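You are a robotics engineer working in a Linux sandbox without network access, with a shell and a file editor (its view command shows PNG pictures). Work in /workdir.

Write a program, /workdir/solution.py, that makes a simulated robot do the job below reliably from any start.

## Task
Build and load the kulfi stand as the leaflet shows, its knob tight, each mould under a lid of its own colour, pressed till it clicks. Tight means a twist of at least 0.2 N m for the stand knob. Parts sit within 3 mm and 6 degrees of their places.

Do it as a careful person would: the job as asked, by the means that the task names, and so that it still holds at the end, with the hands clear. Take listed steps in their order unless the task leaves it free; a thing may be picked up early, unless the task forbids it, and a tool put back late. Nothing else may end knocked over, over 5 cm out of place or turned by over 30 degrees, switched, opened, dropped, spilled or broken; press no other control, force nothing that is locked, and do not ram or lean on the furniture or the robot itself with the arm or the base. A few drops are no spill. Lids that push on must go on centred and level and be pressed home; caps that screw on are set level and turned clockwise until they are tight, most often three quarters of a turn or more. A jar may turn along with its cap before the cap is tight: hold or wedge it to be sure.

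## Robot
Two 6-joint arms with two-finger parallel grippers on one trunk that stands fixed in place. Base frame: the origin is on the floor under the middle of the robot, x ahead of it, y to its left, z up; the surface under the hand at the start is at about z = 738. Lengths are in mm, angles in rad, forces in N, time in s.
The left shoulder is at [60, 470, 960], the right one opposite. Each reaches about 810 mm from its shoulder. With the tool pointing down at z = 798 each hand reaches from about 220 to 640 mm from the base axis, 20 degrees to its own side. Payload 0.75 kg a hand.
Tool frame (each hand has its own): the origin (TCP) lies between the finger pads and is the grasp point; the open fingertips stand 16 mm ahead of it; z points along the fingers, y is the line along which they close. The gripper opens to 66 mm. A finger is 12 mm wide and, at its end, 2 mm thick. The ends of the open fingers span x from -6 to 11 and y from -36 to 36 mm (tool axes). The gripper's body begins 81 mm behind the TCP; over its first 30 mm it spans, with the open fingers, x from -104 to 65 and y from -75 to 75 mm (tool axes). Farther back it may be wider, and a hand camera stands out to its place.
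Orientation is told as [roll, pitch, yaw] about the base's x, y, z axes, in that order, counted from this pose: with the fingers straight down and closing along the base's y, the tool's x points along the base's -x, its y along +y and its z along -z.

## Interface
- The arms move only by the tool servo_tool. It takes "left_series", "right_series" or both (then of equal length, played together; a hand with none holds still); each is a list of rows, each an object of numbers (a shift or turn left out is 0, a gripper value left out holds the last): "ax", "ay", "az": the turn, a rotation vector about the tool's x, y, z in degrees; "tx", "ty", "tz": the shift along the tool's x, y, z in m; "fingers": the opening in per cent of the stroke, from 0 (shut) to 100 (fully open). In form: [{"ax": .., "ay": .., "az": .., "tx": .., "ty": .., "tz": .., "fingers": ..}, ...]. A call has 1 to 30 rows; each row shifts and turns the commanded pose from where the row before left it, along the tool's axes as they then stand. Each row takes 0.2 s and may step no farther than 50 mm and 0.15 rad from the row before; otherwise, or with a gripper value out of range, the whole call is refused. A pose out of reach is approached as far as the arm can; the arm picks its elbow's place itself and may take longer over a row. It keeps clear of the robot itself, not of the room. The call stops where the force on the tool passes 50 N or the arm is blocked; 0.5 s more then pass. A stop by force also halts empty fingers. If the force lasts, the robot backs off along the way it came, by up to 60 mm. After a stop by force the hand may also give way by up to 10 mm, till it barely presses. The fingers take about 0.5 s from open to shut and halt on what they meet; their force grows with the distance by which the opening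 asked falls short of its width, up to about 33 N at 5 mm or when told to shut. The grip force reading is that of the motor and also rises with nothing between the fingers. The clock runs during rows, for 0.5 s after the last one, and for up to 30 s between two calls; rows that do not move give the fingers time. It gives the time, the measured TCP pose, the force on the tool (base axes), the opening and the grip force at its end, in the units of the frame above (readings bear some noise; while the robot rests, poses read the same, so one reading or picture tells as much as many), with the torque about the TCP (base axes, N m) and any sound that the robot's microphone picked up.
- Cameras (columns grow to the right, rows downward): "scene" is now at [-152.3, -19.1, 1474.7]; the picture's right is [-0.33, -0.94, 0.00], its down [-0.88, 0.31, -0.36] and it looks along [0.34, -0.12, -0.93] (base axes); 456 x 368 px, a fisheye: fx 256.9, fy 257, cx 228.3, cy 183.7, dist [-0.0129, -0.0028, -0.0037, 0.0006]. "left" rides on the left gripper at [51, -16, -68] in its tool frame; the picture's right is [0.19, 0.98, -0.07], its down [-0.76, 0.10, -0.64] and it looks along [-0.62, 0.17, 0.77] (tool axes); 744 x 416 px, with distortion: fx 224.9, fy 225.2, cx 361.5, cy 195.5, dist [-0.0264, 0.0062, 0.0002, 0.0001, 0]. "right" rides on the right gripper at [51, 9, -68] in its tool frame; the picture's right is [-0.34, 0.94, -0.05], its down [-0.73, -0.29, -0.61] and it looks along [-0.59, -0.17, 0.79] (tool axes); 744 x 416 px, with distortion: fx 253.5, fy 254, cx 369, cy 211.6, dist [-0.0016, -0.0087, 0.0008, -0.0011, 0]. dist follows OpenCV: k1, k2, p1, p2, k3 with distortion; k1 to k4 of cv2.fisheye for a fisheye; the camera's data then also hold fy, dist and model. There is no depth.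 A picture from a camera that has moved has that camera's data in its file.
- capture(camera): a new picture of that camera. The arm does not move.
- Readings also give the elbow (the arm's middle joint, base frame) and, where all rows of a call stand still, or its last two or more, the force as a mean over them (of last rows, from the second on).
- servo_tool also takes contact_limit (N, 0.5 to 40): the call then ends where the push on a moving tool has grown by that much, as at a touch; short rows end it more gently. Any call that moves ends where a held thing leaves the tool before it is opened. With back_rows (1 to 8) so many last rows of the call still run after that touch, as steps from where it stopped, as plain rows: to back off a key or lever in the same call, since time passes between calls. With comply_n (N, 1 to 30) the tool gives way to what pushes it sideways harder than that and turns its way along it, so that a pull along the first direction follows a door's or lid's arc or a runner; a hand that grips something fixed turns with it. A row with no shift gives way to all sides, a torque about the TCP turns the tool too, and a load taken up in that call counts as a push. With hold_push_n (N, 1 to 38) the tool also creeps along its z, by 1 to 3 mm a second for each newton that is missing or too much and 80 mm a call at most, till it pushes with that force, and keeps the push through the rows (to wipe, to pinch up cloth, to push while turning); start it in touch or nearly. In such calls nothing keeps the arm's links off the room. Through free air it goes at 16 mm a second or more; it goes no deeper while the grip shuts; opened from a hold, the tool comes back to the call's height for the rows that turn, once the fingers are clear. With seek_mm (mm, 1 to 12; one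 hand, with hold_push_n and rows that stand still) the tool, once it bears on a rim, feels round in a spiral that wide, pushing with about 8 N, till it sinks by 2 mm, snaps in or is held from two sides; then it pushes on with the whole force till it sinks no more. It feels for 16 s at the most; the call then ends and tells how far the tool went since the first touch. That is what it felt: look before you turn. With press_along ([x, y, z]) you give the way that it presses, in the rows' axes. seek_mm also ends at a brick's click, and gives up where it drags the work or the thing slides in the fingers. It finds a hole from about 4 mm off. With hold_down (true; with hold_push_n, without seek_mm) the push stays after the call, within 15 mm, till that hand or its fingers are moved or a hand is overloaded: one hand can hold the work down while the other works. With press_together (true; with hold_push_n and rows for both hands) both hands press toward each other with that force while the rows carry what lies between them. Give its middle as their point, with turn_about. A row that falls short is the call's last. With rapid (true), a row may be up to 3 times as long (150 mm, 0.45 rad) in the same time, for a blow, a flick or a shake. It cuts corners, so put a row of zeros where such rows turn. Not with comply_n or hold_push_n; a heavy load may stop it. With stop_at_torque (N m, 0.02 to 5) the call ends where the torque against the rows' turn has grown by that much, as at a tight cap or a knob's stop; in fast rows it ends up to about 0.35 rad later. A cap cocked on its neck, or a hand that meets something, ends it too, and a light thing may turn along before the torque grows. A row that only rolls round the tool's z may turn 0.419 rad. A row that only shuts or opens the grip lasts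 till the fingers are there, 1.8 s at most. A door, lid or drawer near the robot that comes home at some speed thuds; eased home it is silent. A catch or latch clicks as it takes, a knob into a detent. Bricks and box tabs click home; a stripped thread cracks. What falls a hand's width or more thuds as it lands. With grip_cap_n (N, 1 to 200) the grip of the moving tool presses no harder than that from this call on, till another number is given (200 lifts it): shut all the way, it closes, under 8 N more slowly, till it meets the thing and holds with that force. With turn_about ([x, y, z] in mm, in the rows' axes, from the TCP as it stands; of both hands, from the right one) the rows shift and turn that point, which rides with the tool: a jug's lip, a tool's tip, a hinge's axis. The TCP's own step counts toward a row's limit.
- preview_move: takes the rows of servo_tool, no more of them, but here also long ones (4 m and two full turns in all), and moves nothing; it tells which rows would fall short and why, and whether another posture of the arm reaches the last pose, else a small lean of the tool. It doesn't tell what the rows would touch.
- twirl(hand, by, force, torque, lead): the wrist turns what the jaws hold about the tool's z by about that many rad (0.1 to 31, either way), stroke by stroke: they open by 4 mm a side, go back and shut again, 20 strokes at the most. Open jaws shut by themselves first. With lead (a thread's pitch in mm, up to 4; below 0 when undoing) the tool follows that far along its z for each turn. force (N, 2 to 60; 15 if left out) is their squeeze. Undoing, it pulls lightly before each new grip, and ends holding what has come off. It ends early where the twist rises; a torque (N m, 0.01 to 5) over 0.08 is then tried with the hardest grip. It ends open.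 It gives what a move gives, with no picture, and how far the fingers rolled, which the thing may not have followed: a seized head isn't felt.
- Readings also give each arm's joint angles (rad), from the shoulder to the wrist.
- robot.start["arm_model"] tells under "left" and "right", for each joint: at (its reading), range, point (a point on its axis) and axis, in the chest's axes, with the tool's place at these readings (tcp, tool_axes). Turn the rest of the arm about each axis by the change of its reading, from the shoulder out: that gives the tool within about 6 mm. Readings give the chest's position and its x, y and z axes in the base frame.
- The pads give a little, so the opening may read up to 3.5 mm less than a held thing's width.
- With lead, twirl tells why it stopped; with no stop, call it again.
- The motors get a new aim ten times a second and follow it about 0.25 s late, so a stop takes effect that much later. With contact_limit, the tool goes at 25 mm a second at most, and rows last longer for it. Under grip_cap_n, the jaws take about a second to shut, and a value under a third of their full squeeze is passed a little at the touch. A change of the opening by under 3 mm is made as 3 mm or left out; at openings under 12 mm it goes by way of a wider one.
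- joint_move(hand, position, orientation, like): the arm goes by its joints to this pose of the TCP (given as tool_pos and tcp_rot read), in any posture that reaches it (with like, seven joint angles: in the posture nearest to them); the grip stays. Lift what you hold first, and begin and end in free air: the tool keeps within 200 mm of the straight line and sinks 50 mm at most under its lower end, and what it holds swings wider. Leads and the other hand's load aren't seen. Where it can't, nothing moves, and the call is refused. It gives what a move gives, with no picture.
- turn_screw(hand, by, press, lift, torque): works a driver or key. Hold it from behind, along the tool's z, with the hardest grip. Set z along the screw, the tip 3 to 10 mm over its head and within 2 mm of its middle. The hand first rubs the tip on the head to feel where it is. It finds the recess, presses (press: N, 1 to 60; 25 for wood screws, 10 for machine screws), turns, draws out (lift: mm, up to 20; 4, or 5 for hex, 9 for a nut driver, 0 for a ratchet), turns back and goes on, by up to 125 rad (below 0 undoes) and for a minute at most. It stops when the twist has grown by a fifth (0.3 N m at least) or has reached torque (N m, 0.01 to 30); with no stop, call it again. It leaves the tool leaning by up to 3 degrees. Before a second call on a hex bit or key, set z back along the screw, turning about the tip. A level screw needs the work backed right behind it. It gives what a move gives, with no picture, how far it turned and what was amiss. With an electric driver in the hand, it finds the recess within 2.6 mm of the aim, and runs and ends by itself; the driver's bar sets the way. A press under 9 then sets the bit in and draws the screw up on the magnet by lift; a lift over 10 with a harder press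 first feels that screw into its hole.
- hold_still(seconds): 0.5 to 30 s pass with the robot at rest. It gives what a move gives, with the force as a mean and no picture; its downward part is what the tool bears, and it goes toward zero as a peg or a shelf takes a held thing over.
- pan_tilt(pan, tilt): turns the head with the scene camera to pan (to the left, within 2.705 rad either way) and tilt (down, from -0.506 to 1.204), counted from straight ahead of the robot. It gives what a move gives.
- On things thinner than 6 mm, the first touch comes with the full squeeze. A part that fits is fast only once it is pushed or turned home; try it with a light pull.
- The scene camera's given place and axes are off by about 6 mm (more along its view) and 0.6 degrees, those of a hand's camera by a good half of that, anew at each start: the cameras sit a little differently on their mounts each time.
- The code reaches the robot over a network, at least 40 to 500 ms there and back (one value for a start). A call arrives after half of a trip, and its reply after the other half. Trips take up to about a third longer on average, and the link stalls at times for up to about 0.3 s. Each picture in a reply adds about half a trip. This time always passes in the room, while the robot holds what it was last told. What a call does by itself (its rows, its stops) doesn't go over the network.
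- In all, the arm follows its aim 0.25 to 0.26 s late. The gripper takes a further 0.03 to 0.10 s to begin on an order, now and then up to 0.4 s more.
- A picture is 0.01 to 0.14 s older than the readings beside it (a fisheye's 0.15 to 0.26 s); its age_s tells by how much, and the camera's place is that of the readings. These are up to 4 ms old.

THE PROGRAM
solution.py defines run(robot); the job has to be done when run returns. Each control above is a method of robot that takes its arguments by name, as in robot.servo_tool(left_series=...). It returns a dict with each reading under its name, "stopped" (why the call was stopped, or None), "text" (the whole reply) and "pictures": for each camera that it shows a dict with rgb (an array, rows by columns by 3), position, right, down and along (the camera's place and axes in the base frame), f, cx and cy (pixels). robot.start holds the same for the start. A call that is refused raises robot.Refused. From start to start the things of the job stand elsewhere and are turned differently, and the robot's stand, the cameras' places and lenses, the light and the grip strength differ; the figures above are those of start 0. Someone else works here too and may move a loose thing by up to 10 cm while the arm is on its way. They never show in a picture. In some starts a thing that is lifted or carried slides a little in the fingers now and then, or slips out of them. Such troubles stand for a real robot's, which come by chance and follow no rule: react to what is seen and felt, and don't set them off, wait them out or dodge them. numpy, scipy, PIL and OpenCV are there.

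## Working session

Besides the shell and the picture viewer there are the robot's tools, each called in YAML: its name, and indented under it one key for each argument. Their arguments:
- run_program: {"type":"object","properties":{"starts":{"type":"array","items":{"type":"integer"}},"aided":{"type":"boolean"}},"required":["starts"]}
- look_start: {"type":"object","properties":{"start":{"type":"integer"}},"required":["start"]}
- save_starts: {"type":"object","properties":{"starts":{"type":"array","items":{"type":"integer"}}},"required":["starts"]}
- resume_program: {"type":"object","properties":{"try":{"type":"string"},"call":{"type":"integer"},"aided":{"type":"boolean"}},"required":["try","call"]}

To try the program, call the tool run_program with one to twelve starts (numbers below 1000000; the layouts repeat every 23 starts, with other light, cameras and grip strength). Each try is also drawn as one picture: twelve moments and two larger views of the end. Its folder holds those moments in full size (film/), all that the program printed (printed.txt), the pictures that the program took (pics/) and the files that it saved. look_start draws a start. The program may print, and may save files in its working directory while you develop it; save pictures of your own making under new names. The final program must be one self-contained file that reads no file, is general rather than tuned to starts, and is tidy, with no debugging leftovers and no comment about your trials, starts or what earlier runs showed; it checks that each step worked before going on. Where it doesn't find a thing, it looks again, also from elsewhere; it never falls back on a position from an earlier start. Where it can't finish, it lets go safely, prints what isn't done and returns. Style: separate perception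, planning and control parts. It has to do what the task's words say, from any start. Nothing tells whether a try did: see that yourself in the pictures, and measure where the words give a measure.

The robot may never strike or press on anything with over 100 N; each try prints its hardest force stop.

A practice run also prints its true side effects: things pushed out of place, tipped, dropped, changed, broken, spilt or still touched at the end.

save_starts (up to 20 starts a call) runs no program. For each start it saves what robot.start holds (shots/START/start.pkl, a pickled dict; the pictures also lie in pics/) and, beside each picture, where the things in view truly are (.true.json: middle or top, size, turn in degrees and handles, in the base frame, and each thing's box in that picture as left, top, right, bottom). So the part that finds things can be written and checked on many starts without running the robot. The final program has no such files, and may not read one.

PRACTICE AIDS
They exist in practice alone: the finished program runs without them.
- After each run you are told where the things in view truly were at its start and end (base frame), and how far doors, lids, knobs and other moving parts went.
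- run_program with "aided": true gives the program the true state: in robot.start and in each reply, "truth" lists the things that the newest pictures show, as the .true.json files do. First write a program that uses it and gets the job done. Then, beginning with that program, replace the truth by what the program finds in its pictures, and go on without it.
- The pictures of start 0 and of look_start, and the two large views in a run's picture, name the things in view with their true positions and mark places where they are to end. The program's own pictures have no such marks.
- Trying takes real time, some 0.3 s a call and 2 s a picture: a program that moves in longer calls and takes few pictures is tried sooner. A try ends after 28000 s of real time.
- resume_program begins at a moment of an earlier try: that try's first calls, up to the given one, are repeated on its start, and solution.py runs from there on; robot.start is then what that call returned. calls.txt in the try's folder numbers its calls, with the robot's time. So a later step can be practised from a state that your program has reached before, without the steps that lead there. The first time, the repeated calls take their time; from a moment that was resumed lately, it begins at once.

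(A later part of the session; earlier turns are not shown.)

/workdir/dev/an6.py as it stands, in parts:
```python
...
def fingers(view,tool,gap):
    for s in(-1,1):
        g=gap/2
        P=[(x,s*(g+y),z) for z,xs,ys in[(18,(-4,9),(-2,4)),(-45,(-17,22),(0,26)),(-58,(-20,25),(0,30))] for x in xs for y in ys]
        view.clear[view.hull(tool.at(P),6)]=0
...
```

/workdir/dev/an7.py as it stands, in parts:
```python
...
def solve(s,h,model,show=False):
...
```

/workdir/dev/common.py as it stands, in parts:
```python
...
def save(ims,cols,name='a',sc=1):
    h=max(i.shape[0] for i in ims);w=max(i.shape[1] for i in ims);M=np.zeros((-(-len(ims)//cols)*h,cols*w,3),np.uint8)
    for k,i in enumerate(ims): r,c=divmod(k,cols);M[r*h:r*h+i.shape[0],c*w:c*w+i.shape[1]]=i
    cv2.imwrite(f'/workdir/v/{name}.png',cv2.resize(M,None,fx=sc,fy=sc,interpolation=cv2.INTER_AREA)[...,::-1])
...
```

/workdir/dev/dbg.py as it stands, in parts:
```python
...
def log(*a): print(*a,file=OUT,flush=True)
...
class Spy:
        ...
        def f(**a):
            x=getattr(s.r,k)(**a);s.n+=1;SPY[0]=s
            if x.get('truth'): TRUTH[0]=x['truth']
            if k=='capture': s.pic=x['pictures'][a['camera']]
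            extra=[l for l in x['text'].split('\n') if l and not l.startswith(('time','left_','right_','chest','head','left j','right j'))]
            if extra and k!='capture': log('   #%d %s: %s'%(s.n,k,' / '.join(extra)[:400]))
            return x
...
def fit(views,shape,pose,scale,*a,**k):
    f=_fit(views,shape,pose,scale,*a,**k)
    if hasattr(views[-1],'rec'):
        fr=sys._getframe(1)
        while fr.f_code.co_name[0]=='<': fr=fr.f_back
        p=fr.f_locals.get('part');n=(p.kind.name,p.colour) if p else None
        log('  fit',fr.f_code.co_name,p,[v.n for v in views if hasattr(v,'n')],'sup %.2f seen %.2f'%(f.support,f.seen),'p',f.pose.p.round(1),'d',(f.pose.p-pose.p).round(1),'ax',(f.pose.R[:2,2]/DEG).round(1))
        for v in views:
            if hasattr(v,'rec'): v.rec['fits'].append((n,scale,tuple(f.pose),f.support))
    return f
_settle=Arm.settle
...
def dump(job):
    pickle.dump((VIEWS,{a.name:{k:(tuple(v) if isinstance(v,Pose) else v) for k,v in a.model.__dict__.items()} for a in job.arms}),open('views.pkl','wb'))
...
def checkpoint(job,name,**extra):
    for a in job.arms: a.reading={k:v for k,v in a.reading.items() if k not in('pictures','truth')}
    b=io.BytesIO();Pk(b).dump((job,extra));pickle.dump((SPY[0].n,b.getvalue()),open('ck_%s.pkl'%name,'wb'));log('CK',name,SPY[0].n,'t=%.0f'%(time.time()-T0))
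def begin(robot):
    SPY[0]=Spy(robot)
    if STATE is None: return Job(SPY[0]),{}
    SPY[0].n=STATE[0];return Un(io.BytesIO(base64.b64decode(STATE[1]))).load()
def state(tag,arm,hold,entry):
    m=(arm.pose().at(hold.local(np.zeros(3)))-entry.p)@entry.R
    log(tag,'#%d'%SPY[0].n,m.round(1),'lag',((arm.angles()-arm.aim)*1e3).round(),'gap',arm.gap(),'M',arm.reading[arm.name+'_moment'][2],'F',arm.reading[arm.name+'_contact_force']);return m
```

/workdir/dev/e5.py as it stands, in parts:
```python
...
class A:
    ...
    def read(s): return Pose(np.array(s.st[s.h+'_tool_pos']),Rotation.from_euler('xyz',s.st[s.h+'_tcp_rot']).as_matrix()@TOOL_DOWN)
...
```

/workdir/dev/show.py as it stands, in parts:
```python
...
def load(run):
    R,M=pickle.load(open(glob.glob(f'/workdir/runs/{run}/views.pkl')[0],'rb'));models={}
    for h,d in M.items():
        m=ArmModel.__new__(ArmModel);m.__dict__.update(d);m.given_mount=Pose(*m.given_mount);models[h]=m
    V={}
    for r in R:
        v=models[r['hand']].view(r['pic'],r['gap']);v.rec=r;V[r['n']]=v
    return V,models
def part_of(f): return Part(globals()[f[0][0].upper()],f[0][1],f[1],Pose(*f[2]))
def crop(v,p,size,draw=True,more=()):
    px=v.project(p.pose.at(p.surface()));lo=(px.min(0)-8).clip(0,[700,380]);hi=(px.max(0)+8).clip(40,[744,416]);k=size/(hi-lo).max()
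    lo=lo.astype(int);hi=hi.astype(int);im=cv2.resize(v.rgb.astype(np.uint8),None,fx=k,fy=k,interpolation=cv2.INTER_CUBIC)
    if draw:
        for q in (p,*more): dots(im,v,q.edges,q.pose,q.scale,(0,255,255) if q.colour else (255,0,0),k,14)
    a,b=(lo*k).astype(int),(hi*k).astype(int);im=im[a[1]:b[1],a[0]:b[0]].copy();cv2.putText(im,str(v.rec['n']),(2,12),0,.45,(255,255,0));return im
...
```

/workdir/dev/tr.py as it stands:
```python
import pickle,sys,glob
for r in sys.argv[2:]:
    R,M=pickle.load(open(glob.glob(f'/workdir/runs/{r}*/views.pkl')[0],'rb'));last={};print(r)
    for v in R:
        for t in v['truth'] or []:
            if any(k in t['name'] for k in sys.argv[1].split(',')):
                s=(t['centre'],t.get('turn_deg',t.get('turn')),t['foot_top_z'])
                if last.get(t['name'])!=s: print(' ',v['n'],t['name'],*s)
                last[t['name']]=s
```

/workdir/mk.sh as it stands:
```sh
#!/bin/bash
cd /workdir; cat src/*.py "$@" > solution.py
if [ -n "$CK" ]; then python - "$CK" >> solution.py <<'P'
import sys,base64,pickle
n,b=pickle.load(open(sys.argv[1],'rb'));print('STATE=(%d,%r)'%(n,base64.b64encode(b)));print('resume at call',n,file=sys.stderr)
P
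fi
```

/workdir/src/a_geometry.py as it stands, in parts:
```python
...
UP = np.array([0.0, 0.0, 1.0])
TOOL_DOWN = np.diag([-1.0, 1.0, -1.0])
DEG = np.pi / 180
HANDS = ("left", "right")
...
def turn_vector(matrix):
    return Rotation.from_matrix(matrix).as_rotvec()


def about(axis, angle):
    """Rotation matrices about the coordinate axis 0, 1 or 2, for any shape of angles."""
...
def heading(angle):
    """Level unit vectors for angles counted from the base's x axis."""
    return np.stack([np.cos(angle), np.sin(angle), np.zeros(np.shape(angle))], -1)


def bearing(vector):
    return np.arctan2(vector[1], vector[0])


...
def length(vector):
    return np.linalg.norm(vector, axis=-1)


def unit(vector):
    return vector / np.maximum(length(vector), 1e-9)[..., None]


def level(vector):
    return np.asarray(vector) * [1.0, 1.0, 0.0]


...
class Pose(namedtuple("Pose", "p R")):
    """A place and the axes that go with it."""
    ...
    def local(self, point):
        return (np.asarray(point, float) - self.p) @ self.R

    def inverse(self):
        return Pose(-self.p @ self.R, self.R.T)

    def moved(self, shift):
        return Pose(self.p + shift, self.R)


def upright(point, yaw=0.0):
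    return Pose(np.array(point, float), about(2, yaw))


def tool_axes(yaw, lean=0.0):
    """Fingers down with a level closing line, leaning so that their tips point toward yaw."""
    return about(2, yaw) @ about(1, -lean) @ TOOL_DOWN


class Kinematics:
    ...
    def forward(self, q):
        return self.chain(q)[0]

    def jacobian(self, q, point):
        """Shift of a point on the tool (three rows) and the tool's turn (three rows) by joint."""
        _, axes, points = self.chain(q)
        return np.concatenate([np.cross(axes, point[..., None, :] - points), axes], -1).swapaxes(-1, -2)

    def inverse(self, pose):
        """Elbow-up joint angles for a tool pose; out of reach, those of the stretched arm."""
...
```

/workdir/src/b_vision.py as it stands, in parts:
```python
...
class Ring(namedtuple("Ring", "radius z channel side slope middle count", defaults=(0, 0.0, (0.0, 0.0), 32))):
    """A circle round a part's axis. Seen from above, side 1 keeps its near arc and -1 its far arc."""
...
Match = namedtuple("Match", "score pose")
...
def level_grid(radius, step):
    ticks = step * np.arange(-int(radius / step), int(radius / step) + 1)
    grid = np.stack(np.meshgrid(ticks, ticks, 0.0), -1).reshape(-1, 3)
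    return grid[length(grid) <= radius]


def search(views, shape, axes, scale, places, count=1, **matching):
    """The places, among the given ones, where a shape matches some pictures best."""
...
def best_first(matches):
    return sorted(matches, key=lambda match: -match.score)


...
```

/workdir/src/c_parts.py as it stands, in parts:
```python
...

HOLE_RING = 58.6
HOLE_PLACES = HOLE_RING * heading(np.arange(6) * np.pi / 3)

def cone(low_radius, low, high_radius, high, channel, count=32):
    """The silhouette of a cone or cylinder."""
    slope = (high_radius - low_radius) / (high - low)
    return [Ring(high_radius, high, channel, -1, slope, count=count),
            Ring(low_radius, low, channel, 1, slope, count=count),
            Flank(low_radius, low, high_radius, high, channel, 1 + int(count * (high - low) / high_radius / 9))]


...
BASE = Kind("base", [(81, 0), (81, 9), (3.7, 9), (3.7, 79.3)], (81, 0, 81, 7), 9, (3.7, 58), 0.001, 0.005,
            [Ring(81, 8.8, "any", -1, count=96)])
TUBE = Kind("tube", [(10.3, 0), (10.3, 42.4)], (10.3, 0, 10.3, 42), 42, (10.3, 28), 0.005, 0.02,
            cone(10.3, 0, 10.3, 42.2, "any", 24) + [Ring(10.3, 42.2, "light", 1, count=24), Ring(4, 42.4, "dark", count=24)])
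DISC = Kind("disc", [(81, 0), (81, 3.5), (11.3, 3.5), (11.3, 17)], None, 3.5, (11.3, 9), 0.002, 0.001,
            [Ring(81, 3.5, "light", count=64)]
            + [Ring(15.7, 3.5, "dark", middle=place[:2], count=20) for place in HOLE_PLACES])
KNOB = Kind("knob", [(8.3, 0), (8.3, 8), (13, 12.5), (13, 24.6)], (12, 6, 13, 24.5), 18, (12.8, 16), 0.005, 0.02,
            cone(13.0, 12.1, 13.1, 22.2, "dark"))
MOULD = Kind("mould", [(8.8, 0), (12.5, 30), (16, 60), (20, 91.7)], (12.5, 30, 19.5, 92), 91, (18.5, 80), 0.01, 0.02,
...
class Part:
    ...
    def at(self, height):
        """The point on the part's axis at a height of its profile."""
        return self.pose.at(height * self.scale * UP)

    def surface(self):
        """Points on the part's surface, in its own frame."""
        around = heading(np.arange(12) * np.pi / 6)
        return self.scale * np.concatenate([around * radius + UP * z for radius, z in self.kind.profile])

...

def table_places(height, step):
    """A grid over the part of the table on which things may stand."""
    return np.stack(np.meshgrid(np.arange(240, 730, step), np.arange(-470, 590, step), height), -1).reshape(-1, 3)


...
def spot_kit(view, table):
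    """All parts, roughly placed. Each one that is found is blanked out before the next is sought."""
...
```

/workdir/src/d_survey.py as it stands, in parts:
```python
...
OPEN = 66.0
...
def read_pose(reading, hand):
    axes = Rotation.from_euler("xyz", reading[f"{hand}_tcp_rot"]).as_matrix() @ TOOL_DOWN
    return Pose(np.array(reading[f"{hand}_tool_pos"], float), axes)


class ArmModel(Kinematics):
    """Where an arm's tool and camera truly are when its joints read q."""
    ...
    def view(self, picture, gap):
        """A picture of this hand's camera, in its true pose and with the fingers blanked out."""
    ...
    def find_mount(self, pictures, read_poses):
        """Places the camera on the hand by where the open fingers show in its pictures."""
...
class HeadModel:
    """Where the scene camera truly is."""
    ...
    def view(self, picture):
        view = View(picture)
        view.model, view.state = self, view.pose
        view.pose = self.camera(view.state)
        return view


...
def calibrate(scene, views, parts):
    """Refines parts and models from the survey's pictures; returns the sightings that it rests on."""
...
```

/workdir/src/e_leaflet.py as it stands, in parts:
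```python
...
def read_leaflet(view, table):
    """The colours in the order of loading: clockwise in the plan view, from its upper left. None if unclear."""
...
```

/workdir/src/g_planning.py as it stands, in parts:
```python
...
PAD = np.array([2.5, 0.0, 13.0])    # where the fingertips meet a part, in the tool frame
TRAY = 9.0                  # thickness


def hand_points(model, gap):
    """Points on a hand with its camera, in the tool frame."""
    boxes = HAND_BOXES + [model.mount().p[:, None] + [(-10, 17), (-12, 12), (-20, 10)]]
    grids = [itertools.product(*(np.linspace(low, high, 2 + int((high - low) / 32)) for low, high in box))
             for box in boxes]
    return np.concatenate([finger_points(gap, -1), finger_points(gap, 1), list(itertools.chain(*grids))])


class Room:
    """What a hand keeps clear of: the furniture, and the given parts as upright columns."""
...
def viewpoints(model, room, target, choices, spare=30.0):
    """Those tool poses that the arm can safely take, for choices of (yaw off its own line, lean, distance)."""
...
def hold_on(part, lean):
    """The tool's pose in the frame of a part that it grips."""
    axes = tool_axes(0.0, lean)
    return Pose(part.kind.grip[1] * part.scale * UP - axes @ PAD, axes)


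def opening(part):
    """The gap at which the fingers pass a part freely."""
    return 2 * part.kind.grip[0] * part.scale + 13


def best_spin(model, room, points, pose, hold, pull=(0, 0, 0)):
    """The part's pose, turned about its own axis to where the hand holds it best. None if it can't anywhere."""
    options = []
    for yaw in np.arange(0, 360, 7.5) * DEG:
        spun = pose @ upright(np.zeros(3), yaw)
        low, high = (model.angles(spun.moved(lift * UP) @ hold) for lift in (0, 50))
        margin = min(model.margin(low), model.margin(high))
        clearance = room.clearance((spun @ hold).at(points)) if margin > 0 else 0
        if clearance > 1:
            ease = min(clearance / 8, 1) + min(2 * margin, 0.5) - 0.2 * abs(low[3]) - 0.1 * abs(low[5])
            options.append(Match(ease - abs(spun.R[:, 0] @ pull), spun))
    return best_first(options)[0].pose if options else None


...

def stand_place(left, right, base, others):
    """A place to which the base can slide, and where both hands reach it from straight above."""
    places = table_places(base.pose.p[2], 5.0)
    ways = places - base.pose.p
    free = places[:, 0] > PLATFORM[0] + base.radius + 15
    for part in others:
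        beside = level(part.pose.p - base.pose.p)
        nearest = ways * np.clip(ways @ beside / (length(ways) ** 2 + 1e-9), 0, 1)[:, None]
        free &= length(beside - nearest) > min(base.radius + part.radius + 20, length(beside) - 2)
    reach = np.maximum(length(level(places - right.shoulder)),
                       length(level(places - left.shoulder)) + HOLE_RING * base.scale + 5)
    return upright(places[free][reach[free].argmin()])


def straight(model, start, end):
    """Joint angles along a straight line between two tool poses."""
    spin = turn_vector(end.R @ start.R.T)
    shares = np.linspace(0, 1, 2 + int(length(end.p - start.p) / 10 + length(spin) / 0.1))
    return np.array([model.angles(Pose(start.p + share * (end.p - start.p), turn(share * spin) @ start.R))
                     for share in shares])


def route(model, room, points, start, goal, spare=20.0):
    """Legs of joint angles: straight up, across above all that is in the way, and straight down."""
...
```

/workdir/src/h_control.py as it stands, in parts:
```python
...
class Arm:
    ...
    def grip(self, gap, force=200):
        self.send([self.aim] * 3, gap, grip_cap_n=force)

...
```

```bash
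cd /workdir
cd dev; sed -i "s/t.get('turn_deg',t.get('turn'))/t['yaw'],t['tilt']/" tr.py; python tr.py disc,base 013_start12 017_start12 | head -30
cd ..; python - <<'E'
import re
p='src/c_parts.py';s=open(p).read()
s=s.replace("around = heading(np.arange(12) * np.pi / 6)","around = heading(np.arange(24) * np.pi / 12)")
s=s.replace('''def table_places(height, step):''','''class Stand:
    """The base with all that is mounted on it, seen and moved as one."""

    kind = DISC

    def __init__(self, base):
        self.parts, self.scale, self.radius = [base], base.scale, base.radius

    def __str__(self):
        return "stand"

    @property
    def pose(self):
        return self.parts[0].pose

    @pose.setter
    def pose(self, pose):
        motion = upright(pose.p, bearing(pose.R[:, 0])) @ self.pose.inverse()
        for part in self.parts:
            part.pose = motion @ part.pose

    @property
    def edges(self):
        rings = [(part, edge) for part in self.parts for edge in part.edges if isinstance(edge, Ring)]
        middles = [self.pose.local(part.pose.at(self.scale * np.array([*ring.middle, ring.z]))) / self.scale
                   for part, ring in rings]
        return [ring._replace(middle=middle[:2], z=middle[2]) for (_, ring), middle in zip(rings, middles)]


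def table_places(height, step):''')
open(p,'w').write(s)
E
cat > src/f_tracking.py <<'E'
# ----------------------------------------------------------------------------------------------
# Perception: finding a thing again, on the table or in the hand
# ----------------------------------------------------------------------------------------------

def vacant(places, parts):
    for part in parts:
        places = places[length(level(places - part.pose.p)) > 0.8 * part.radius]
    return places


def recognise(views, thing, places, cover, count=1, yaws=(0.0,)):
    """The exact pose of a part or the stand, if it clearly shows at one of the places; else None."""
    shape, kind = thing.edges, thing.kind
    matches = best_first(match for yaw in yaws for match in search(
        views, shape, about(2, yaw) @ thing.pose.R, thing.scale, places, count, blur=1.6, hidden=0.2))
    fits = [fit(views, shape, match.pose, thing.scale, (8, 8, 5), kind.wobble, 0.2 * (kind is DISC), kind.focus,
                reaches=(6, 4, 3, 2, 2), cover=cover) for match in matches[:count]]
    best = max(fits, key=lambda found: found.support * min(found.seen, 0.6))
    return best.pose if best.support > 0.6 and best.seen > 0.25 else None


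def find_hold(view, part, hold):
    """How the hand truly holds a part, given how it is thought to; None if the part is not there."""
    tool = view.model.tool(view.state)
    found = fit([view], part.edges, tool @ hold.inverse(), part.scale, (3, 3, 3), 0.1, 0.05 * (part.kind is DISC),
                part.kind.grip[1], reaches=(10, 7, 4, 3, 2, 2))
    return found.pose.inverse() @ tool if found.support > 0.4 else None


E
cd dev; python show.py 017_start12 420 3 174r 178r 181r 191r 199r 204r >/dev/null; python - <<'E'
from show import *
ims=[]
for r,ns in (('017_start12',(174,181,191)),('012_start9',None)):
    V,M=load(r)
    for n,v in V.items():
        F=[f for f in v.rec['fits'] if f[0] and f[0][0]=='knob' and f[3]>.4]
        if F and (ns is None or n in ns):
            v.rgb=(255*(v.rgb/255*1.6).clip(0,1)**.6);ims.append(crop(v,part_of(F[-1]),330,False))
save(ims[:12],4)
E
```

```text
013_start12
  46 kulfi stand base [480.0, 103.0, 793.0] -61.0 0 [748.0, 837.0]
  46 mould holder disc [628.0, -136.0, 766.0] 5.0 0 [756.0, 775.0]
  73 kulfi stand base [319.0, 36.0, 793.0] -55.0 0 [748.0, 837.0]
  180 mould holder disc [568.0, -151.0, 766.0] 6.0 0 [756.0, 775.0]
  192 mould holder disc [569.0, -152.0, 766.0] 5.0 0 [756.0, 775.0]
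017_start12
  67 kulfi stand base [480.0, 103.0, 793.0] -61.0 0 [748.0, 837.0]
  67 mould holder disc [628.0, -136.0, 766.0] 5.0 0 [756.0, 775.0]
  99 kulfi stand base [359.0, 77.0, 793.0] -54.0 0 [748.0, 837.0]
  139 kulfi stand base [360.0, 78.0, 793.0] -54.0 0 [748.0, 837.0]
  156 mould holder disc [358.0, 79.0, 863.0] 38.0 0 [853.0, 872.0]
  174 kulfi stand base [361.0, 82.0, 793.0] -54.0 0 [748.0, 837.0]
  174 mould holder disc [361.0, 82.0, 816.0] 38.0 0 [806.0, 826.0]
  199 kulfi stand base [361.0, 81.0, 793.0] -54.0 0 [748.0, 837.0]
  199 mould holder disc [361.0, 81.0, 816.0] 38.0 0 [806.0, 826.0]
  204 kulfi stand base [349.0, 57.0, 793.0] -54.0 0 [748.0, 837.0]
  204 mould holder disc [349.0, 56.0, 816.0] 38.0 0 [806.0, 826.0]
  211 mould holder disc [349.0, 57.0, 816.0] 38.0 0 [806.0, 826.0]
```

View /workdir/v/a.png

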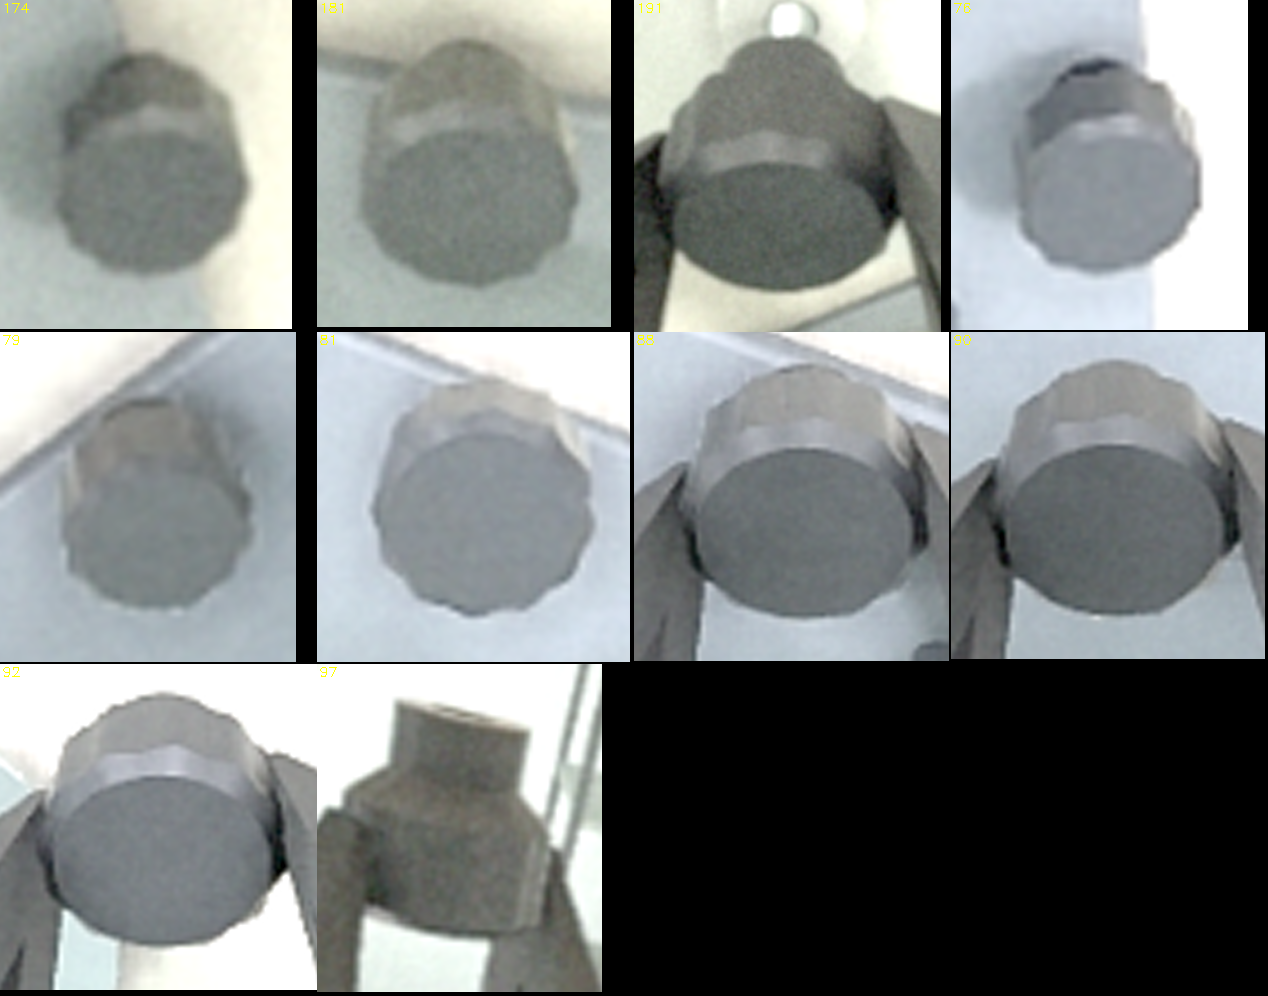

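```bash
cd /workdir && python - <<'E'
p='src/c_parts.py';s=open(p).read()
s=s.replace('''18, (12.8, 16), 0.005, 0.02,
            cone(13.0, 12.1, 13.1, 22.2, "dark"))''','''18, (12.8, 17.5), 0.005, 0.02,
            [Ring(12.4, 23.6, "dark", -1), Ring(11.5, 24.6, "any", 1)] + cone(12.9, 12.1, 12.9, 22.2, "dark")[1:])''')
s=s.replace('''HOLE_RING = 58.6
''','''PLATE_TOP = 9.0
HOLE_RING = 58.6
''')
open(p,'w').write(s)

p='src/g_planning.py';s=open(p).read()
a=s.index('def best_spin');b=s.index('def stand_place')
s=s[:a]+'''def best_spin(model, room, points, pose, hold, pull=(0, 0, 0), roll=0.0):
    """The part's pose, turned about its own axis to where the hand holds it best: clear of things, with
    the wrist rolled as asked and the fingers closing along a pull. None if it can't be held at all."""
    options = []
    for yaw in np.arange(0, 360, 7.5) * DEG:
        spun = pose @ upright(np.zeros(3), yaw)
        low, high = (model.angles(spun.moved(lift * UP) @ hold) for lift in (0, 50))
        margin = min(model.margin(low), model.margin(high))
        clearance = room.clearance((spun @ hold).at(points)) if margin > 0 else 0
        if clearance > 1:
            ease = min(clearance / 8, 1) + min(2 * margin, 0.5) - 0.2 * abs(low[3]) - 0.1 * abs(low[5] - roll)
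            options.append(Match(ease - abs(spun.R[:, 0] @ pull), spun))
    return best_first(options)[0].pose if options else None


def plan_grasp(model, room, part, target, steepest=60, pull=(0, 0, 0)):
    """The tool pose that grips a part, leaning as little as is needed to bring it to a target too."""
    points = hand_points(model, opening(part))
    for lean in sorted(range(-steepest, steepest + 1, 5), key=lambda lean: abs(lean - 2)):
        hold = hold_on(part, lean * DEG)
        start = best_spin(model, room, points, part.pose, hold, pull)
        if start and best_spin(model, room, points, target, hold):
            return start @ hold
    return None


'''+s[b:]
s=s.replace('''    axes = tool_axes(0.0, lean)
    return Pose(part.kind.grip[1] * part.scale * UP - axes @ PAD, axes)''','''    axes = tool_axes(0.0, lean)
    return Pose(part.kind.grip[1] * part.scale * UP - axes @ (ON_AXIS if part.kind is KNOB else PAD), axes)''')
s=s.replace('''TRAY = 9.0                  # thickness
''','''ON_AXIS = np.array([0.7, 0.0, 13.0])    # the same for a part that the wrist is to turn
TRAY = 8.0                  # thickness
CUPS = 38.0                 # height above the table of the cups in which the moulds wait
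''')
open(p,'w').write(s)
E
cat > src/h_control.py <<'E'
# ----------------------------------------------------------------------------------------------
# Control: one arm
# ----------------------------------------------------------------------------------------------

class Trouble(Exception):
    """A step did not work."""


class Arm:
    """Moves an arm by its joints and makes up for their softness and friction.

    goal is where the joints are meant to be, aim what they are told in order to get there.
    """

    STIFFNESS = np.array([43, 265, 227, 10.4, 37, 10.4]) * 1000     # N mm / rad
    DESCENT = np.array([1, 1, 1, 1, -1, 1])                         # how joints turn as the tool sinks

    def __init__(self, robot, name):
        self.robot, self.name = robot, name
        self.model = ArmModel(robot.start, name)
        self.reading = robot.start
        self.aim = self.goal = self.angles()
        self.direction = self.DESCENT
        self.trim = np.zeros(6)
        self.load = self.hold = None        # the part in the hand, and the tool's pose in its frame
        self.anchor()

    def anchor(self):
        """Gives the aim as an absolute pose, so that the steps that follow start from a known one."""
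        pose = self.model.forward(self.aim)
        self.reading = self.robot.joint_move(
            hand=self.name, position=pose.p.tolist(), like=self.reading[f"{self.name}_joint angles"],
            orientation=Rotation.from_matrix(pose.R @ TOOL_DOWN).as_euler("xyz").tolist())

    def angles(self):
        return self.model.inverse(read_pose(self.reading, self.name))

    def pose(self):
        return self.model.tool(self.angles())

    def goal_pose(self):
        return self.model.tool(self.goal)

    def load_pose(self):
        return self.pose() @ self.hold.inverse()

    def gap(self):
        return self.reading[f"{self.name}_finger_gap"]

    def points(self):
        """Points on the hand and its load, in the tool frame."""
        points = hand_points(self.model, self.gap())
        return np.vstack([points, self.hold.local(self.load.surface())]) if self.load else points

    def look(self):
        return self.model.view(self.robot.capture(camera=self.name)["pictures"][self.name], self.gap())

    def lag(self, q):
        """How far the joints come to rest off their aim, given the way they last turned."""
        reach = length(level(self.model.forward(q).p - self.model.shoulder))
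        return np.where(self.direction > 0, [-2, 6, 2, -3, -3, -2], [2, 4 + 0.085 * reach, 12, 3, 3, 3]) / 1000

    def send(self, aims, gap=None, **options):
        """Plays joint aims as rows of servo_tool and returns what the robot replied."""
        rows = []
        for aim in aims:
            whole = self.model.forward(self.aim).inverse() @ self.model.forward(aim)
            count = 1 + int(max(length(whole.p) / 46, length(turn_vector(whole.R)) / 0.14))
            for q in np.linspace(self.aim, aim, count + 1)[1:]:
                step = self.model.forward(self.aim).inverse() @ self.model.forward(q)
                values = np.concatenate([step.p / 1000, turn_vector(step.R) / DEG]).tolist()
                rows.append(dict(zip(("tx", "ty", "tz", "ax", "ay", "az"), values)))
                self.aim = q
        if gap is not None:
            rows[0]["fingers"] = float(np.clip(100 * gap / OPEN, 0, 100))
        text = ""
        for first in range(0, len(rows), 30):
            self.reading = self.robot.servo_tool(**{f"{self.name}_series": rows[first:first + 30]}, **options)
            text += self.reading["text"]
            if self.reading["stopped"] or "out of reach" in text:
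                self.aim = self.goal = self.angles()
                raise Trouble(f"the {self.name} arm stopped: {self.reading['stopped'] or 'out of reach'}")
        return text

    def follow(self, legs, step=40.0, gap=None):
        """Goes along legs of joint angles, each eased in and out, by at most step mm a row."""
        aims = []
        for leg in legs:
            leg = np.vstack([self.goal, leg])
            strides = np.maximum(length(np.diff(self.model.forward(leg).p, axis=0)), 200 * length(np.diff(leg, axis=0)))
            way = np.concatenate([[0], np.cumsum(strides)])
            times = np.linspace(0, 1, 2 + int(1.5 * way[-1] / step + min(way[-1], 2)))[1:]
            for gone in way[-1] * times**2 * (3 - 2 * times):
                q = np.array([np.interp(gone, way, angles) for angles in leg.T])
                self.direction = np.where(abs(q - self.goal) > 1e-4, np.sign(q - self.goal), self.direction)
                self.goal = q
                aims.append(q - self.lag(q) + self.trim)
        return self.send(aims + aims[-1:], gap)

    def travel(self, goal, room, spare=20.0):
        legs = route(self.model, room, self.points(), self.goal_pose(), goal, spare)
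        if legs is None:
            raise Trouble(f"the {self.name} hand has no free way")
        self.trim = np.zeros(6)
        self.follow(legs)
        self.anchor()

    def move(self, goal, step=10.0, gap=None):
        """Goes straight to a tool pose."""
        return self.follow([straight(self.model, self.goal_pose(), goal)], step, gap)

    def dip(self, q, depth):
        """Joint angles that take the tool lower by the shoulder alone, which is the truest way."""
        return q + np.eye(6)[1] * depth / length(level(self.model.forward(q).p - self.model.shoulder))

    def settle(self, goal, point, tolerance, above=0.0, tries=4):
        """Hovers where a dip leads a point of the tool to its goal. The joints stick a little
        differently each time, so the arm comes in anew till the point is within the tolerance."""
        q = self.dip(self.model.angles(goal), -above)
        slopes = self.model.jacobian(q, self.model.forward(q).at(point))
        sinking = np.sign(np.linalg.solve(slopes, [0, 0, -1, 0, 0, 0]) + 2e-4 * self.DESCENT)
        sinking[1] = 1
        for _ in range(tries):
            self.follow([q - 0.014 * sinking, q], 10.0)
            miss = self.pose().at(point) - self.model.tool(q).at(point)
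            if length(miss - slopes[:3, 1] * miss[2] / slopes[2, 1]) < tolerance and abs(miss[2]) < 1.5 + above / 2:
                return
            self.trim = np.clip(self.trim + 0.6 * (q - self.angles()), -0.02, 0.02)

    def sink(self, depth):
        return self.follow([self.dip(self.goal, depth)], 3.0)

    def grip(self, gap):
        self.send([self.aim] * 3, gap)


E
cat > src/i_task.py <<'E'
# ----------------------------------------------------------------------------------------------
# The job
# ----------------------------------------------------------------------------------------------

TABLE = 738.0       # roughly, till the survey has measured it

# Viewpoints as (yaw off the arm's line, lean, distance).
SURVEY_OWN_SIDE = [(0, 30, 330), (-30, 20, 260), (-85, 0, 250), (0, 5, 230), (85, 0, 250), (55, 25, 280)]
SURVEY_MIDDLE = [(45, 15, 300), (-5, 15, 260)]
CLOSE_LOOKS = [(yaw, 15, 200) for yaw in (-50, -25, 0, 25, 50)]


class Job:
    def __init__(self, robot):
        self.robot = robot
        self.arms = self.left, self.right = [Arm(robot, hand) for hand in HANDS]
        self.head = HeadModel()
        self.table = TABLE
        self.parts = []
        self.stand = self.order = None

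    def part(self, kind):
        return next(part for part in self.parts if part.kind is kind)

    def others(self, *parts):
        return [part for part in self.parts if part not in parts]

    def room(self, *without):
        return Room(self.table + CUPS, self.others(*without))

    def go(self, arm, pose):
        arm.travel(pose, self.room(arm.load))

    def park(self, arm):
        self.go(arm, Pose(np.array([270, np.sign(arm.model.shoulder[1]) * 440, 1000]), TOOL_DOWN))

    def looks(self, arm, poses):
        for pose in poses:
            self.go(arm, pose)
            yield arm.look()

    def survey(self):
        self.robot.pan_tilt(pan=0.05, tilt=0.8)
        for arm in self.arms:
            self.park(arm)
        overview = self.robot.capture(camera="scene")["pictures"]["scene"]
        self.parts = spot_kit(self.head.view(overview), self.table)
        sides = [np.mean([part.at(part.kind.focus) for part in self.parts if part.colour], axis=0), self.part(DISC).pose.p]
        views = []
        for arm, side in zip(self.arms, sides):
            pictures, readings = [], []
            for target, choices in ((side, SURVEY_OWN_SIDE), (self.part(BASE).pose.p, SURVEY_MIDDLE)):
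                for pose in viewpoints(arm.model, self.room(), target, choices, 40):
                    arm.travel(pose, self.room(), 35)
                    pictures.append(self.robot.capture(camera=arm.name)["pictures"][arm.name])
                    readings.append(read_pose(arm.reading, arm.name))
            self.park(arm)
            arm.model.find_mount(pictures, readings)
            views += [arm.model.view(picture, OPEN) for picture in pictures]
        tube = self.part(TUBE)
        calibrate(self.head.view(overview), views, self.others(tube))
        self.stand = Stand(self.part(BASE))
        self.table, tube.scale = self.stand.pose.p[2], self.stand.scale
        places = vacant(table_places(self.table + TRAY, 3.0), self.others(tube))
        tube.pose = recognise(views[-len(pictures):], tube, places[places[:, 1] < 100], self.others(tube), 3) or tube.pose
        self.order = [read_leaflet(view, self.table) for view in views]

    def around(self, thing, radius):
        others = self.others(*self.stand.parts) if thing is self.stand else self.others(thing)
        return vacant(thing.pose.p + level_grid(radius, 2.5), others)

    def locate(self, arm, thing):
        poses = viewpoints(arm.model, self.room(), thing.pose.at(thing.kind.focus * UP), CLOSE_LOOKS)
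        views = list(self.looks(arm, [poses[0], poses[-1]]))
        pose = recognise(views, thing, self.around(thing, 120), self.others(thing), 3)
        if pose is None:
            raise Trouble(f"the {thing} was not found")
        thing.pose = pose
        return views

    def pick(self, arm, part, target, **wishes):
        views = self.locate(arm, part)
        grasp = plan_grasp(arm.model, Room(self.table, self.others(part)), part, target, **wishes)
        if grasp is None:
            raise Trouble(f"the {part} cannot be reached")
        self.go(arm, grasp.moved(-50 * grasp.R[:, 2]))
        views.append(arm.look())
        if recognise(views[-1:], part, part.pose.p + level_grid(2, 1), self.others(part)) is None:
            return self.pick(arm, part, target, **wishes)
        pose = recognise(views, part, part.pose.p + level_grid(2, 1), self.others(part))
        grasp = grasp.moved(pose.at(part.kind.grip[1] * part.scale * UP) - part.at(part.kind.grip[1]))
        part.pose = pose
        above = grasp.moved(UP * (part.height - part.kind.grip[1] * part.scale + 10))
        arm.move(above, gap=opening(part))
        arm.settle(above, PAD, 0.7)
        arm.move(grasp, 5)
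        arm.grip(0)
        arm.load, arm.hold = part, part.pose.inverse() @ arm.pose()

    def let_go(self, arm):
        arm.grip(opening(arm.load))
        arm.load = None
        arm.move(arm.goal_pose().moved(50 * UP))
        arm.grip(OPEN)

    def bring_stand(self):
        base = self.part(BASE)
        place = stand_place(self.left.model, self.right.model, base, self.others(base))
        while length(place.p - base.pose.p) > 12:
            arm = min(self.arms, key=lambda arm: length(arm.model.shoulder - base.pose.p))
            self.pick(arm, base, place, pull=unit(place.p - base.pose.p))
            grasp = aim = arm.goal_pose()
            for _ in range(4):
                missing = level(place.p - arm.pose().at(PAD))
                if length(missing) < 4:
                    break
                aim = aim.moved(missing)
                arm.move(aim, 14)
            arm.move(grasp.moved(level(arm.pose().at(PAD) - grasp.at(PAD))))
            base.pose = base.pose.moved(level(arm.pose().at(PAD) - base.pose.p))
            self.let_go(arm)
            self.park(arm)
            self.locate(self.right, base)
            self.park(self.right)

    def aim(self, arm, entry, aside=0.0, roll=0.0):
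        """Carries the load to above a pose on the stand, and looks at both. Returns that pose as it is then seen."""
        part = arm.load
        entry = best_spin(arm.model, Room(self.table, self.others(part)), hand_points(arm.model, opening(part)), entry,
                          arm.hold, roll=roll)
        hover = entry.moved(20 * UP) @ arm.hold
        self.go(arm, hover.moved(hover.R[:, 1] * np.copysign(aside, hover.local(part.pose.p)[1])))
        view = arm.look()
        arm.hold = find_hold(view, part, arm.hold) or arm.hold
        part.pose = arm.load_pose()
        local = self.stand.pose.inverse() @ entry
        self.stand.pose = recognise([view], self.stand, self.stand.pose.p + level_grid(25, 2), self.parts, free_height=False)
        entry = self.stand.pose @ local
        if aside:
            self.go(arm, entry.moved(20 * UP) @ arm.hold)
        return entry


E
python - <<'E'
p='/workdir/src/f_tracking.py';s=open(p).read()
s=s.replace("count=1, yaws=(0.0,)):","count=1, yaws=(0.0,), free_height=True):").replace("thing.scale, (8, 8, 5), kind.wobble,","thing.scale, (8, 8, 5 * free_height), kind.wobble,")
open(p,'w').write(s)
p='/workdir/dev/dbg.py';s=open(p).read()
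s=s.replace("p=fr.f_locals.get('part');n=(p.kind.name,p.colour) if p else None","p=fr.f_locals.get('thing') or fr.f_locals.get('part');n=(p.kind.name,p.colour) if isinstance(p,Part) else None")
s=s.replace("v.rec['fits'].append((n,scale,tuple(f.pose),f.support))","v.rec['fits']+=[((q.kind.name,q.colour),scale,tuple(f.pose@p.pose.inverse()@q.pose),f.support) for q in p.parts] if isinstance(p,Stand) else [(n,scale,tuple(f.pose),f.support)]")
open(p,'w').write(s)
E
cat > dev/e12.py <<'E'
def pecks(arm,entry,offs,stop=True,deep=7):
    foot=arm.hold.local(np.zeros(3))
    for off in offs:
        _settle(arm,entry.moved(entry.R@off)@arm.hold,foot,.5,4);m0=(arm.load_pose().p-entry.p)@entry.R
        arm.sink(m0[2]+deep);m=state('peck %s from %s'%(off[:2],m0.round(1)),arm,arm.hold,entry)
        if stop and m[2]<-2.8: return True
        arm.sink(-12)
SP=[heading(k*2.4)*.5*np.sqrt(k) for k in range(12)]
def run(robot):
    job,X=begin(robot)
    try:
        job.survey();log(job.order,job.part(TUBE).pose.p)
        checkpoint(job,'survey');job.bring_stand();base=job.part(BASE);arm=job.right;z=9
        for part in (job.part(TUBE),job.part(DISC),job.part(KNOB)):
            job.pick(arm,part,upright(base.at(79.3)))
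            entry=job.aim(arm,upright(base.at(79.3)),150*(part.kind is DISC),-2.3*(part.kind is KNOB));checkpoint(job,part.kind.name,entry=entry)
            log('q',arm.goal,'lean',np.arccos(-arm.pose().R[2,2])/DEG)
            if part.kind is KNOB: pecks(arm,entry,SP[:8],False);find_hold(arm.look(),part,arm.hold);break
            if part.kind is DISC: pecks(arm,entry,SP[:10],False)
            assert pecks(arm,entry,SP)
            seat=Pose(base.at(z),entry.R);arm.move(seat.moved(-3*UP)@arm.hold,5);state('seated',arm,arm.hold,seat);part.pose=seat;job.let_go(arm);z+=part.kind.profile[-1][1]
            job.stand.parts.append(part);v=arm.look();job.stand.pose=recognise([v],job.stand,base.pose.p+level_grid(20,2),job.parts,free_height=False);recognise([v],part,part.pose.p[None],job.others(part))
    except Exception: log(traceback.format_exc())
    dump(job)
E
./mk.sh dev/dbg.py dev/e12.py
```

```text
(no output)
```

run_program:
  starts: [9,12,3]
  aided: true

```text
start 9: the program ran to its end; ended at 569 s after 245 calls; force stops 0; side effects: kulfi knob is still touched; picture: runs/020_start9/film.png
truly, at the start (base frame, mm): kulfi stand base middle [470.0, 22.0, 786.0], turned -99.0 degrees; spacer tube middle [438.0, -325.0, 775.0], turned -62.0 degrees; mould holder disc middle [553.0, -266.0, 763.0], turned 160.0 degrees; pistachio kulfi mould middle [634.0, 346.0, 799.0], turned 69.0 degrees; mango kulfi mould middle [559.0, 287.0, 799.0], turned -170.0 degrees; rose kulfi mould middle [613.0, 208.0, 799.0], turned -102.0 degrees; pistachio kulfi mould middle [549.0, 218.0, 799.0], turned -121.0 degrees; mango kulfi mould middle [570.0, 355.0, 799.0], turned 100.0 degrees; rose kulfi mould middle [623.0, 277.0, 799.0], turned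 146.0 degrees; stand knob middle [379.0, -231.0, 766.0], turned -69.0 degrees; green mould lid middle [399.0, 376.0, 761.0], turned 144.0 degrees; yellow mould lid middle [494.0, 229.0, 764.0], turned 14.0 degrees; pink mould lid middle [490.0, 287.0, 764.0], turned 22.0 degrees; green mould lid middle [496.0, 357.0, 764.0], turned -115.0 degrees; yellow mould lid middle [405.0, 180.0, 761.0], turned -25.0 degrees; pink mould lid middle [429.0, 304.0, 764.0], turned -1.0 degrees
truly, at the end (base frame, mm): kulfi stand base middle [309.0, 34.0, 786.0], turned -96.0 degrees; spacer tube middle [309.0, 33.0, 777.0], turned -16.0 degrees; mould holder disc middle [309.0, 34.0, 806.0], turned -165.0 degrees; pistachio kulfi mould middle [634.0, 346.0, 799.0], turned 69.0 degrees; mango kulfi mould middle [559.0, 287.0, 799.0], turned -170.0 degrees; rose kulfi mould middle [613.0, 208.0, 799.0], turned -102.0 degrees; pistachio kulfi mould middle [549.0, 218.0, 799.0], turned -121.0 degrees; mango kulfi mould middle [570.0, 355.0, 799.0], turned 100.0 degrees; rose kulfi mould middle [623.0, 277.0, 799.0], turned 146.0 degrees; stand knob middle [308.0, 37.0, 842.0], turned 88.0 degrees; green mould lid middle [399.0, 376.0, 761.0], turned 144.0 degrees; yellow mould lid middle [494.0, 229.0, 764.0], turned 14.0 degrees; pink mould lid middle [490.0, 287.0, 764.0], turned 22.0 degrees; green mould lid middle [496.0, 357.0, 764.0], turned -115.0 degrees; yellow mould lid middle [405.0, 180.0, 761.0], turned -25.0 degrees; pink mould lid middle [429.0, 304.0, 764.0], turned -1.0 degrees

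start 12: the program ran to its end; ended at 684 s after 276 calls; force stops 0; side effects: kulfi knob is still touched; picture: runs/020_start12/film.png
truly, at the start (base frame, mm): kulfi stand base middle [480.0, 103.0, 793.0], turned -61.0 degrees; spacer tube middle [458.0, -117.0, 780.0], turned 38.0 degrees; mould holder disc middle [628.0, -136.0, 766.0], turned 5.0 degrees; pistachio kulfi mould middle [635.0, 443.0, 808.0], turned 114.0 degrees; rose kulfi mould middle [621.0, 284.0, 808.0], turned -41.0 degrees; mango kulfi mould middle [554.0, 370.0, 808.0], turned 95.0 degrees; pistachio kulfi mould middle [547.0, 290.0, 808.0], turned -34.0 degrees; rose kulfi mould middle [628.0, 364.0, 808.0], turned 58.0 degrees; mango kulfi mould middle [561.0, 450.0, 808.0], turned 129.0 degrees; stand knob middle [441.0, -178.0, 770.0], turned -148.0 degrees; green mould lid middle [408.0, 512.0, 766.0], turned -1.0 degrees; pink mould lid middle [488.0, 378.0, 768.0], turned -51.0 degrees; yellow mould lid middle [470.0, 309.0, 768.0], turned 147.0 degrees; green mould lid middle [496.0, 446.0, 768.0], turned -103.0 degrees; pink mould lid middle [412.0, 369.0, 768.0], turned -75.0 degrees; yellow mould lid middle [400.0, 293.0, 768.0], turned -168.0 degrees
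truly, at the end (base frame, mm): kulfi stand base middle [315.0, 37.0, 793.0], turned -53.0 degrees; spacer tube middle [316.0, 37.0, 782.0], turned -46.0 degrees; mould holder disc middle [316.0, 38.0, 816.0], turned 35.0 degrees; pistachio kulfi mould middle [635.0, 443.0, 808.0], turned 114.0 degrees; rose kulfi mould middle [621.0, 284.0, 808.0], turned -41.0 degrees; mango kulfi mould middle [554.0, 370.0, 808.0], turned 95.0 degrees; pistachio kulfi mould middle [547.0, 290.0, 808.0], turned -34.0 degrees; rose kulfi mould middle [628.0, 364.0, 808.0], turned 58.0 degrees; mango kulfi mould middle [561.0, 450.0, 808.0], turned 129.0 degrees; stand knob middle [313.0, 40.0, 853.0], turned 9.0 degrees; green mould lid middle [408.0, 512.0, 766.0], turned -1.0 degrees; pink mould lid middle [488.0, 378.0, 768.0], turned -51.0 degrees; yellow mould lid middle [470.0, 309.0, 768.0], turned 147.0 degrees; green mould lid middle [496.0, 446.0, 768.0], turned -103.0 degrees; pink mould lid middle [412.0, 369.0, 768.0], turned -75.0 degrees; yellow mould lid middle [400.0, 293.0, 768.0], turned -168.0 degrees

start 3: the program ran to its end; ended at 168 s after 77 calls; force stops 0; side effects: none; picture: runs/020_start3/film.png
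truly, at the start (base frame, mm): kulfi stand base middle [590.0, 19.0, 788.0], turned 13.0 degrees; spacer tube middle [398.0, -179.0, 776.0], turned -178.0 degrees; mould holder disc middle [573.0, -322.0, 763.0], turned 119.0 degrees; mango kulfi mould middle [566.0, 262.0, 803.0], turned 69.0 degrees; rose kulfi mould middle [652.0, 203.0, 803.0], turned -67.0 degrees; pistachio kulfi mould middle [618.0, 352.0, 803.0], turned 73.0 degrees; mango kulfi mould middle [549.0, 337.0, 803.0], turned 62.0 degrees; rose kulfi mould middle [635.0, 278.0, 803.0], turned -55.0 degrees; pistachio kulfi mould middle [582.0, 188.0, 803.0], turned -171.0 degrees; stand knob middle [376.0, -300.0, 767.0], turned 16.0 degrees; yellow mould lid middle [486.0, 151.0, 764.0], turned 81.0 degrees; pink mould lid middle [494.0, 254.0, 764.0], turned -43.0 degrees; green mould lid middle [431.0, 389.0, 756.0], turned -88.0 degrees; yellow mould lid middle [392.0, 170.0, 761.0], turned -103.0 degrees; pink mould lid middle [434.0, 218.0, 764.0], turned -69.0 degrees; green mould lid middle [485.0, 326.0, 764.0], turned -88.0 degrees
truly, at the end (base frame, mm): kulfi stand base middle [533.0, 23.0, 788.0], turned 29.0 degrees; spacer tube middle [398.0, -179.0, 776.0], turned -178.0 degrees; mould holder disc middle [573.0, -322.0, 763.0], turned 119.0 degrees; rose kulfi mould middle [652.0, 203.0, 803.0], turned -67.0 degrees; pistachio kulfi mould middle [618.0, 352.0, 803.0], turned 73.0 degrees; rose kulfi mould middle [635.0, 278.0, 803.0], turned -55.0 degrees; stand knob middle [376.0, -300.0, 767.0], turned 16.0 degrees; yellow mould lid middle [486.0, 151.0, 764.0], turned 81.0 degrees; pink mould lid middle [494.0, 254.0, 764.0], turned -43.0 degrees; green mould lid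 middle [431.0, 389.0, 756.0], turned -88.0 degrees; yellow mould lid middle [392.0, 170.0, 761.0], turned -103.0 degrees; pink mould lid middle [434.0, 218.0, 764.0], turned -69.0 degrees; green mould lid middle [485.0, 326.0, 764.0], turned -88.0 degrees; mould board middle [541.0, 257.0, 765.0], turned -77.0 degrees; lid board middle [496.0, -285.0, 759.0], turned -97.0 degrees; kulfi stand leaflet middle [835.0, 201.0, 869.0], turned -91.0 degrees
```

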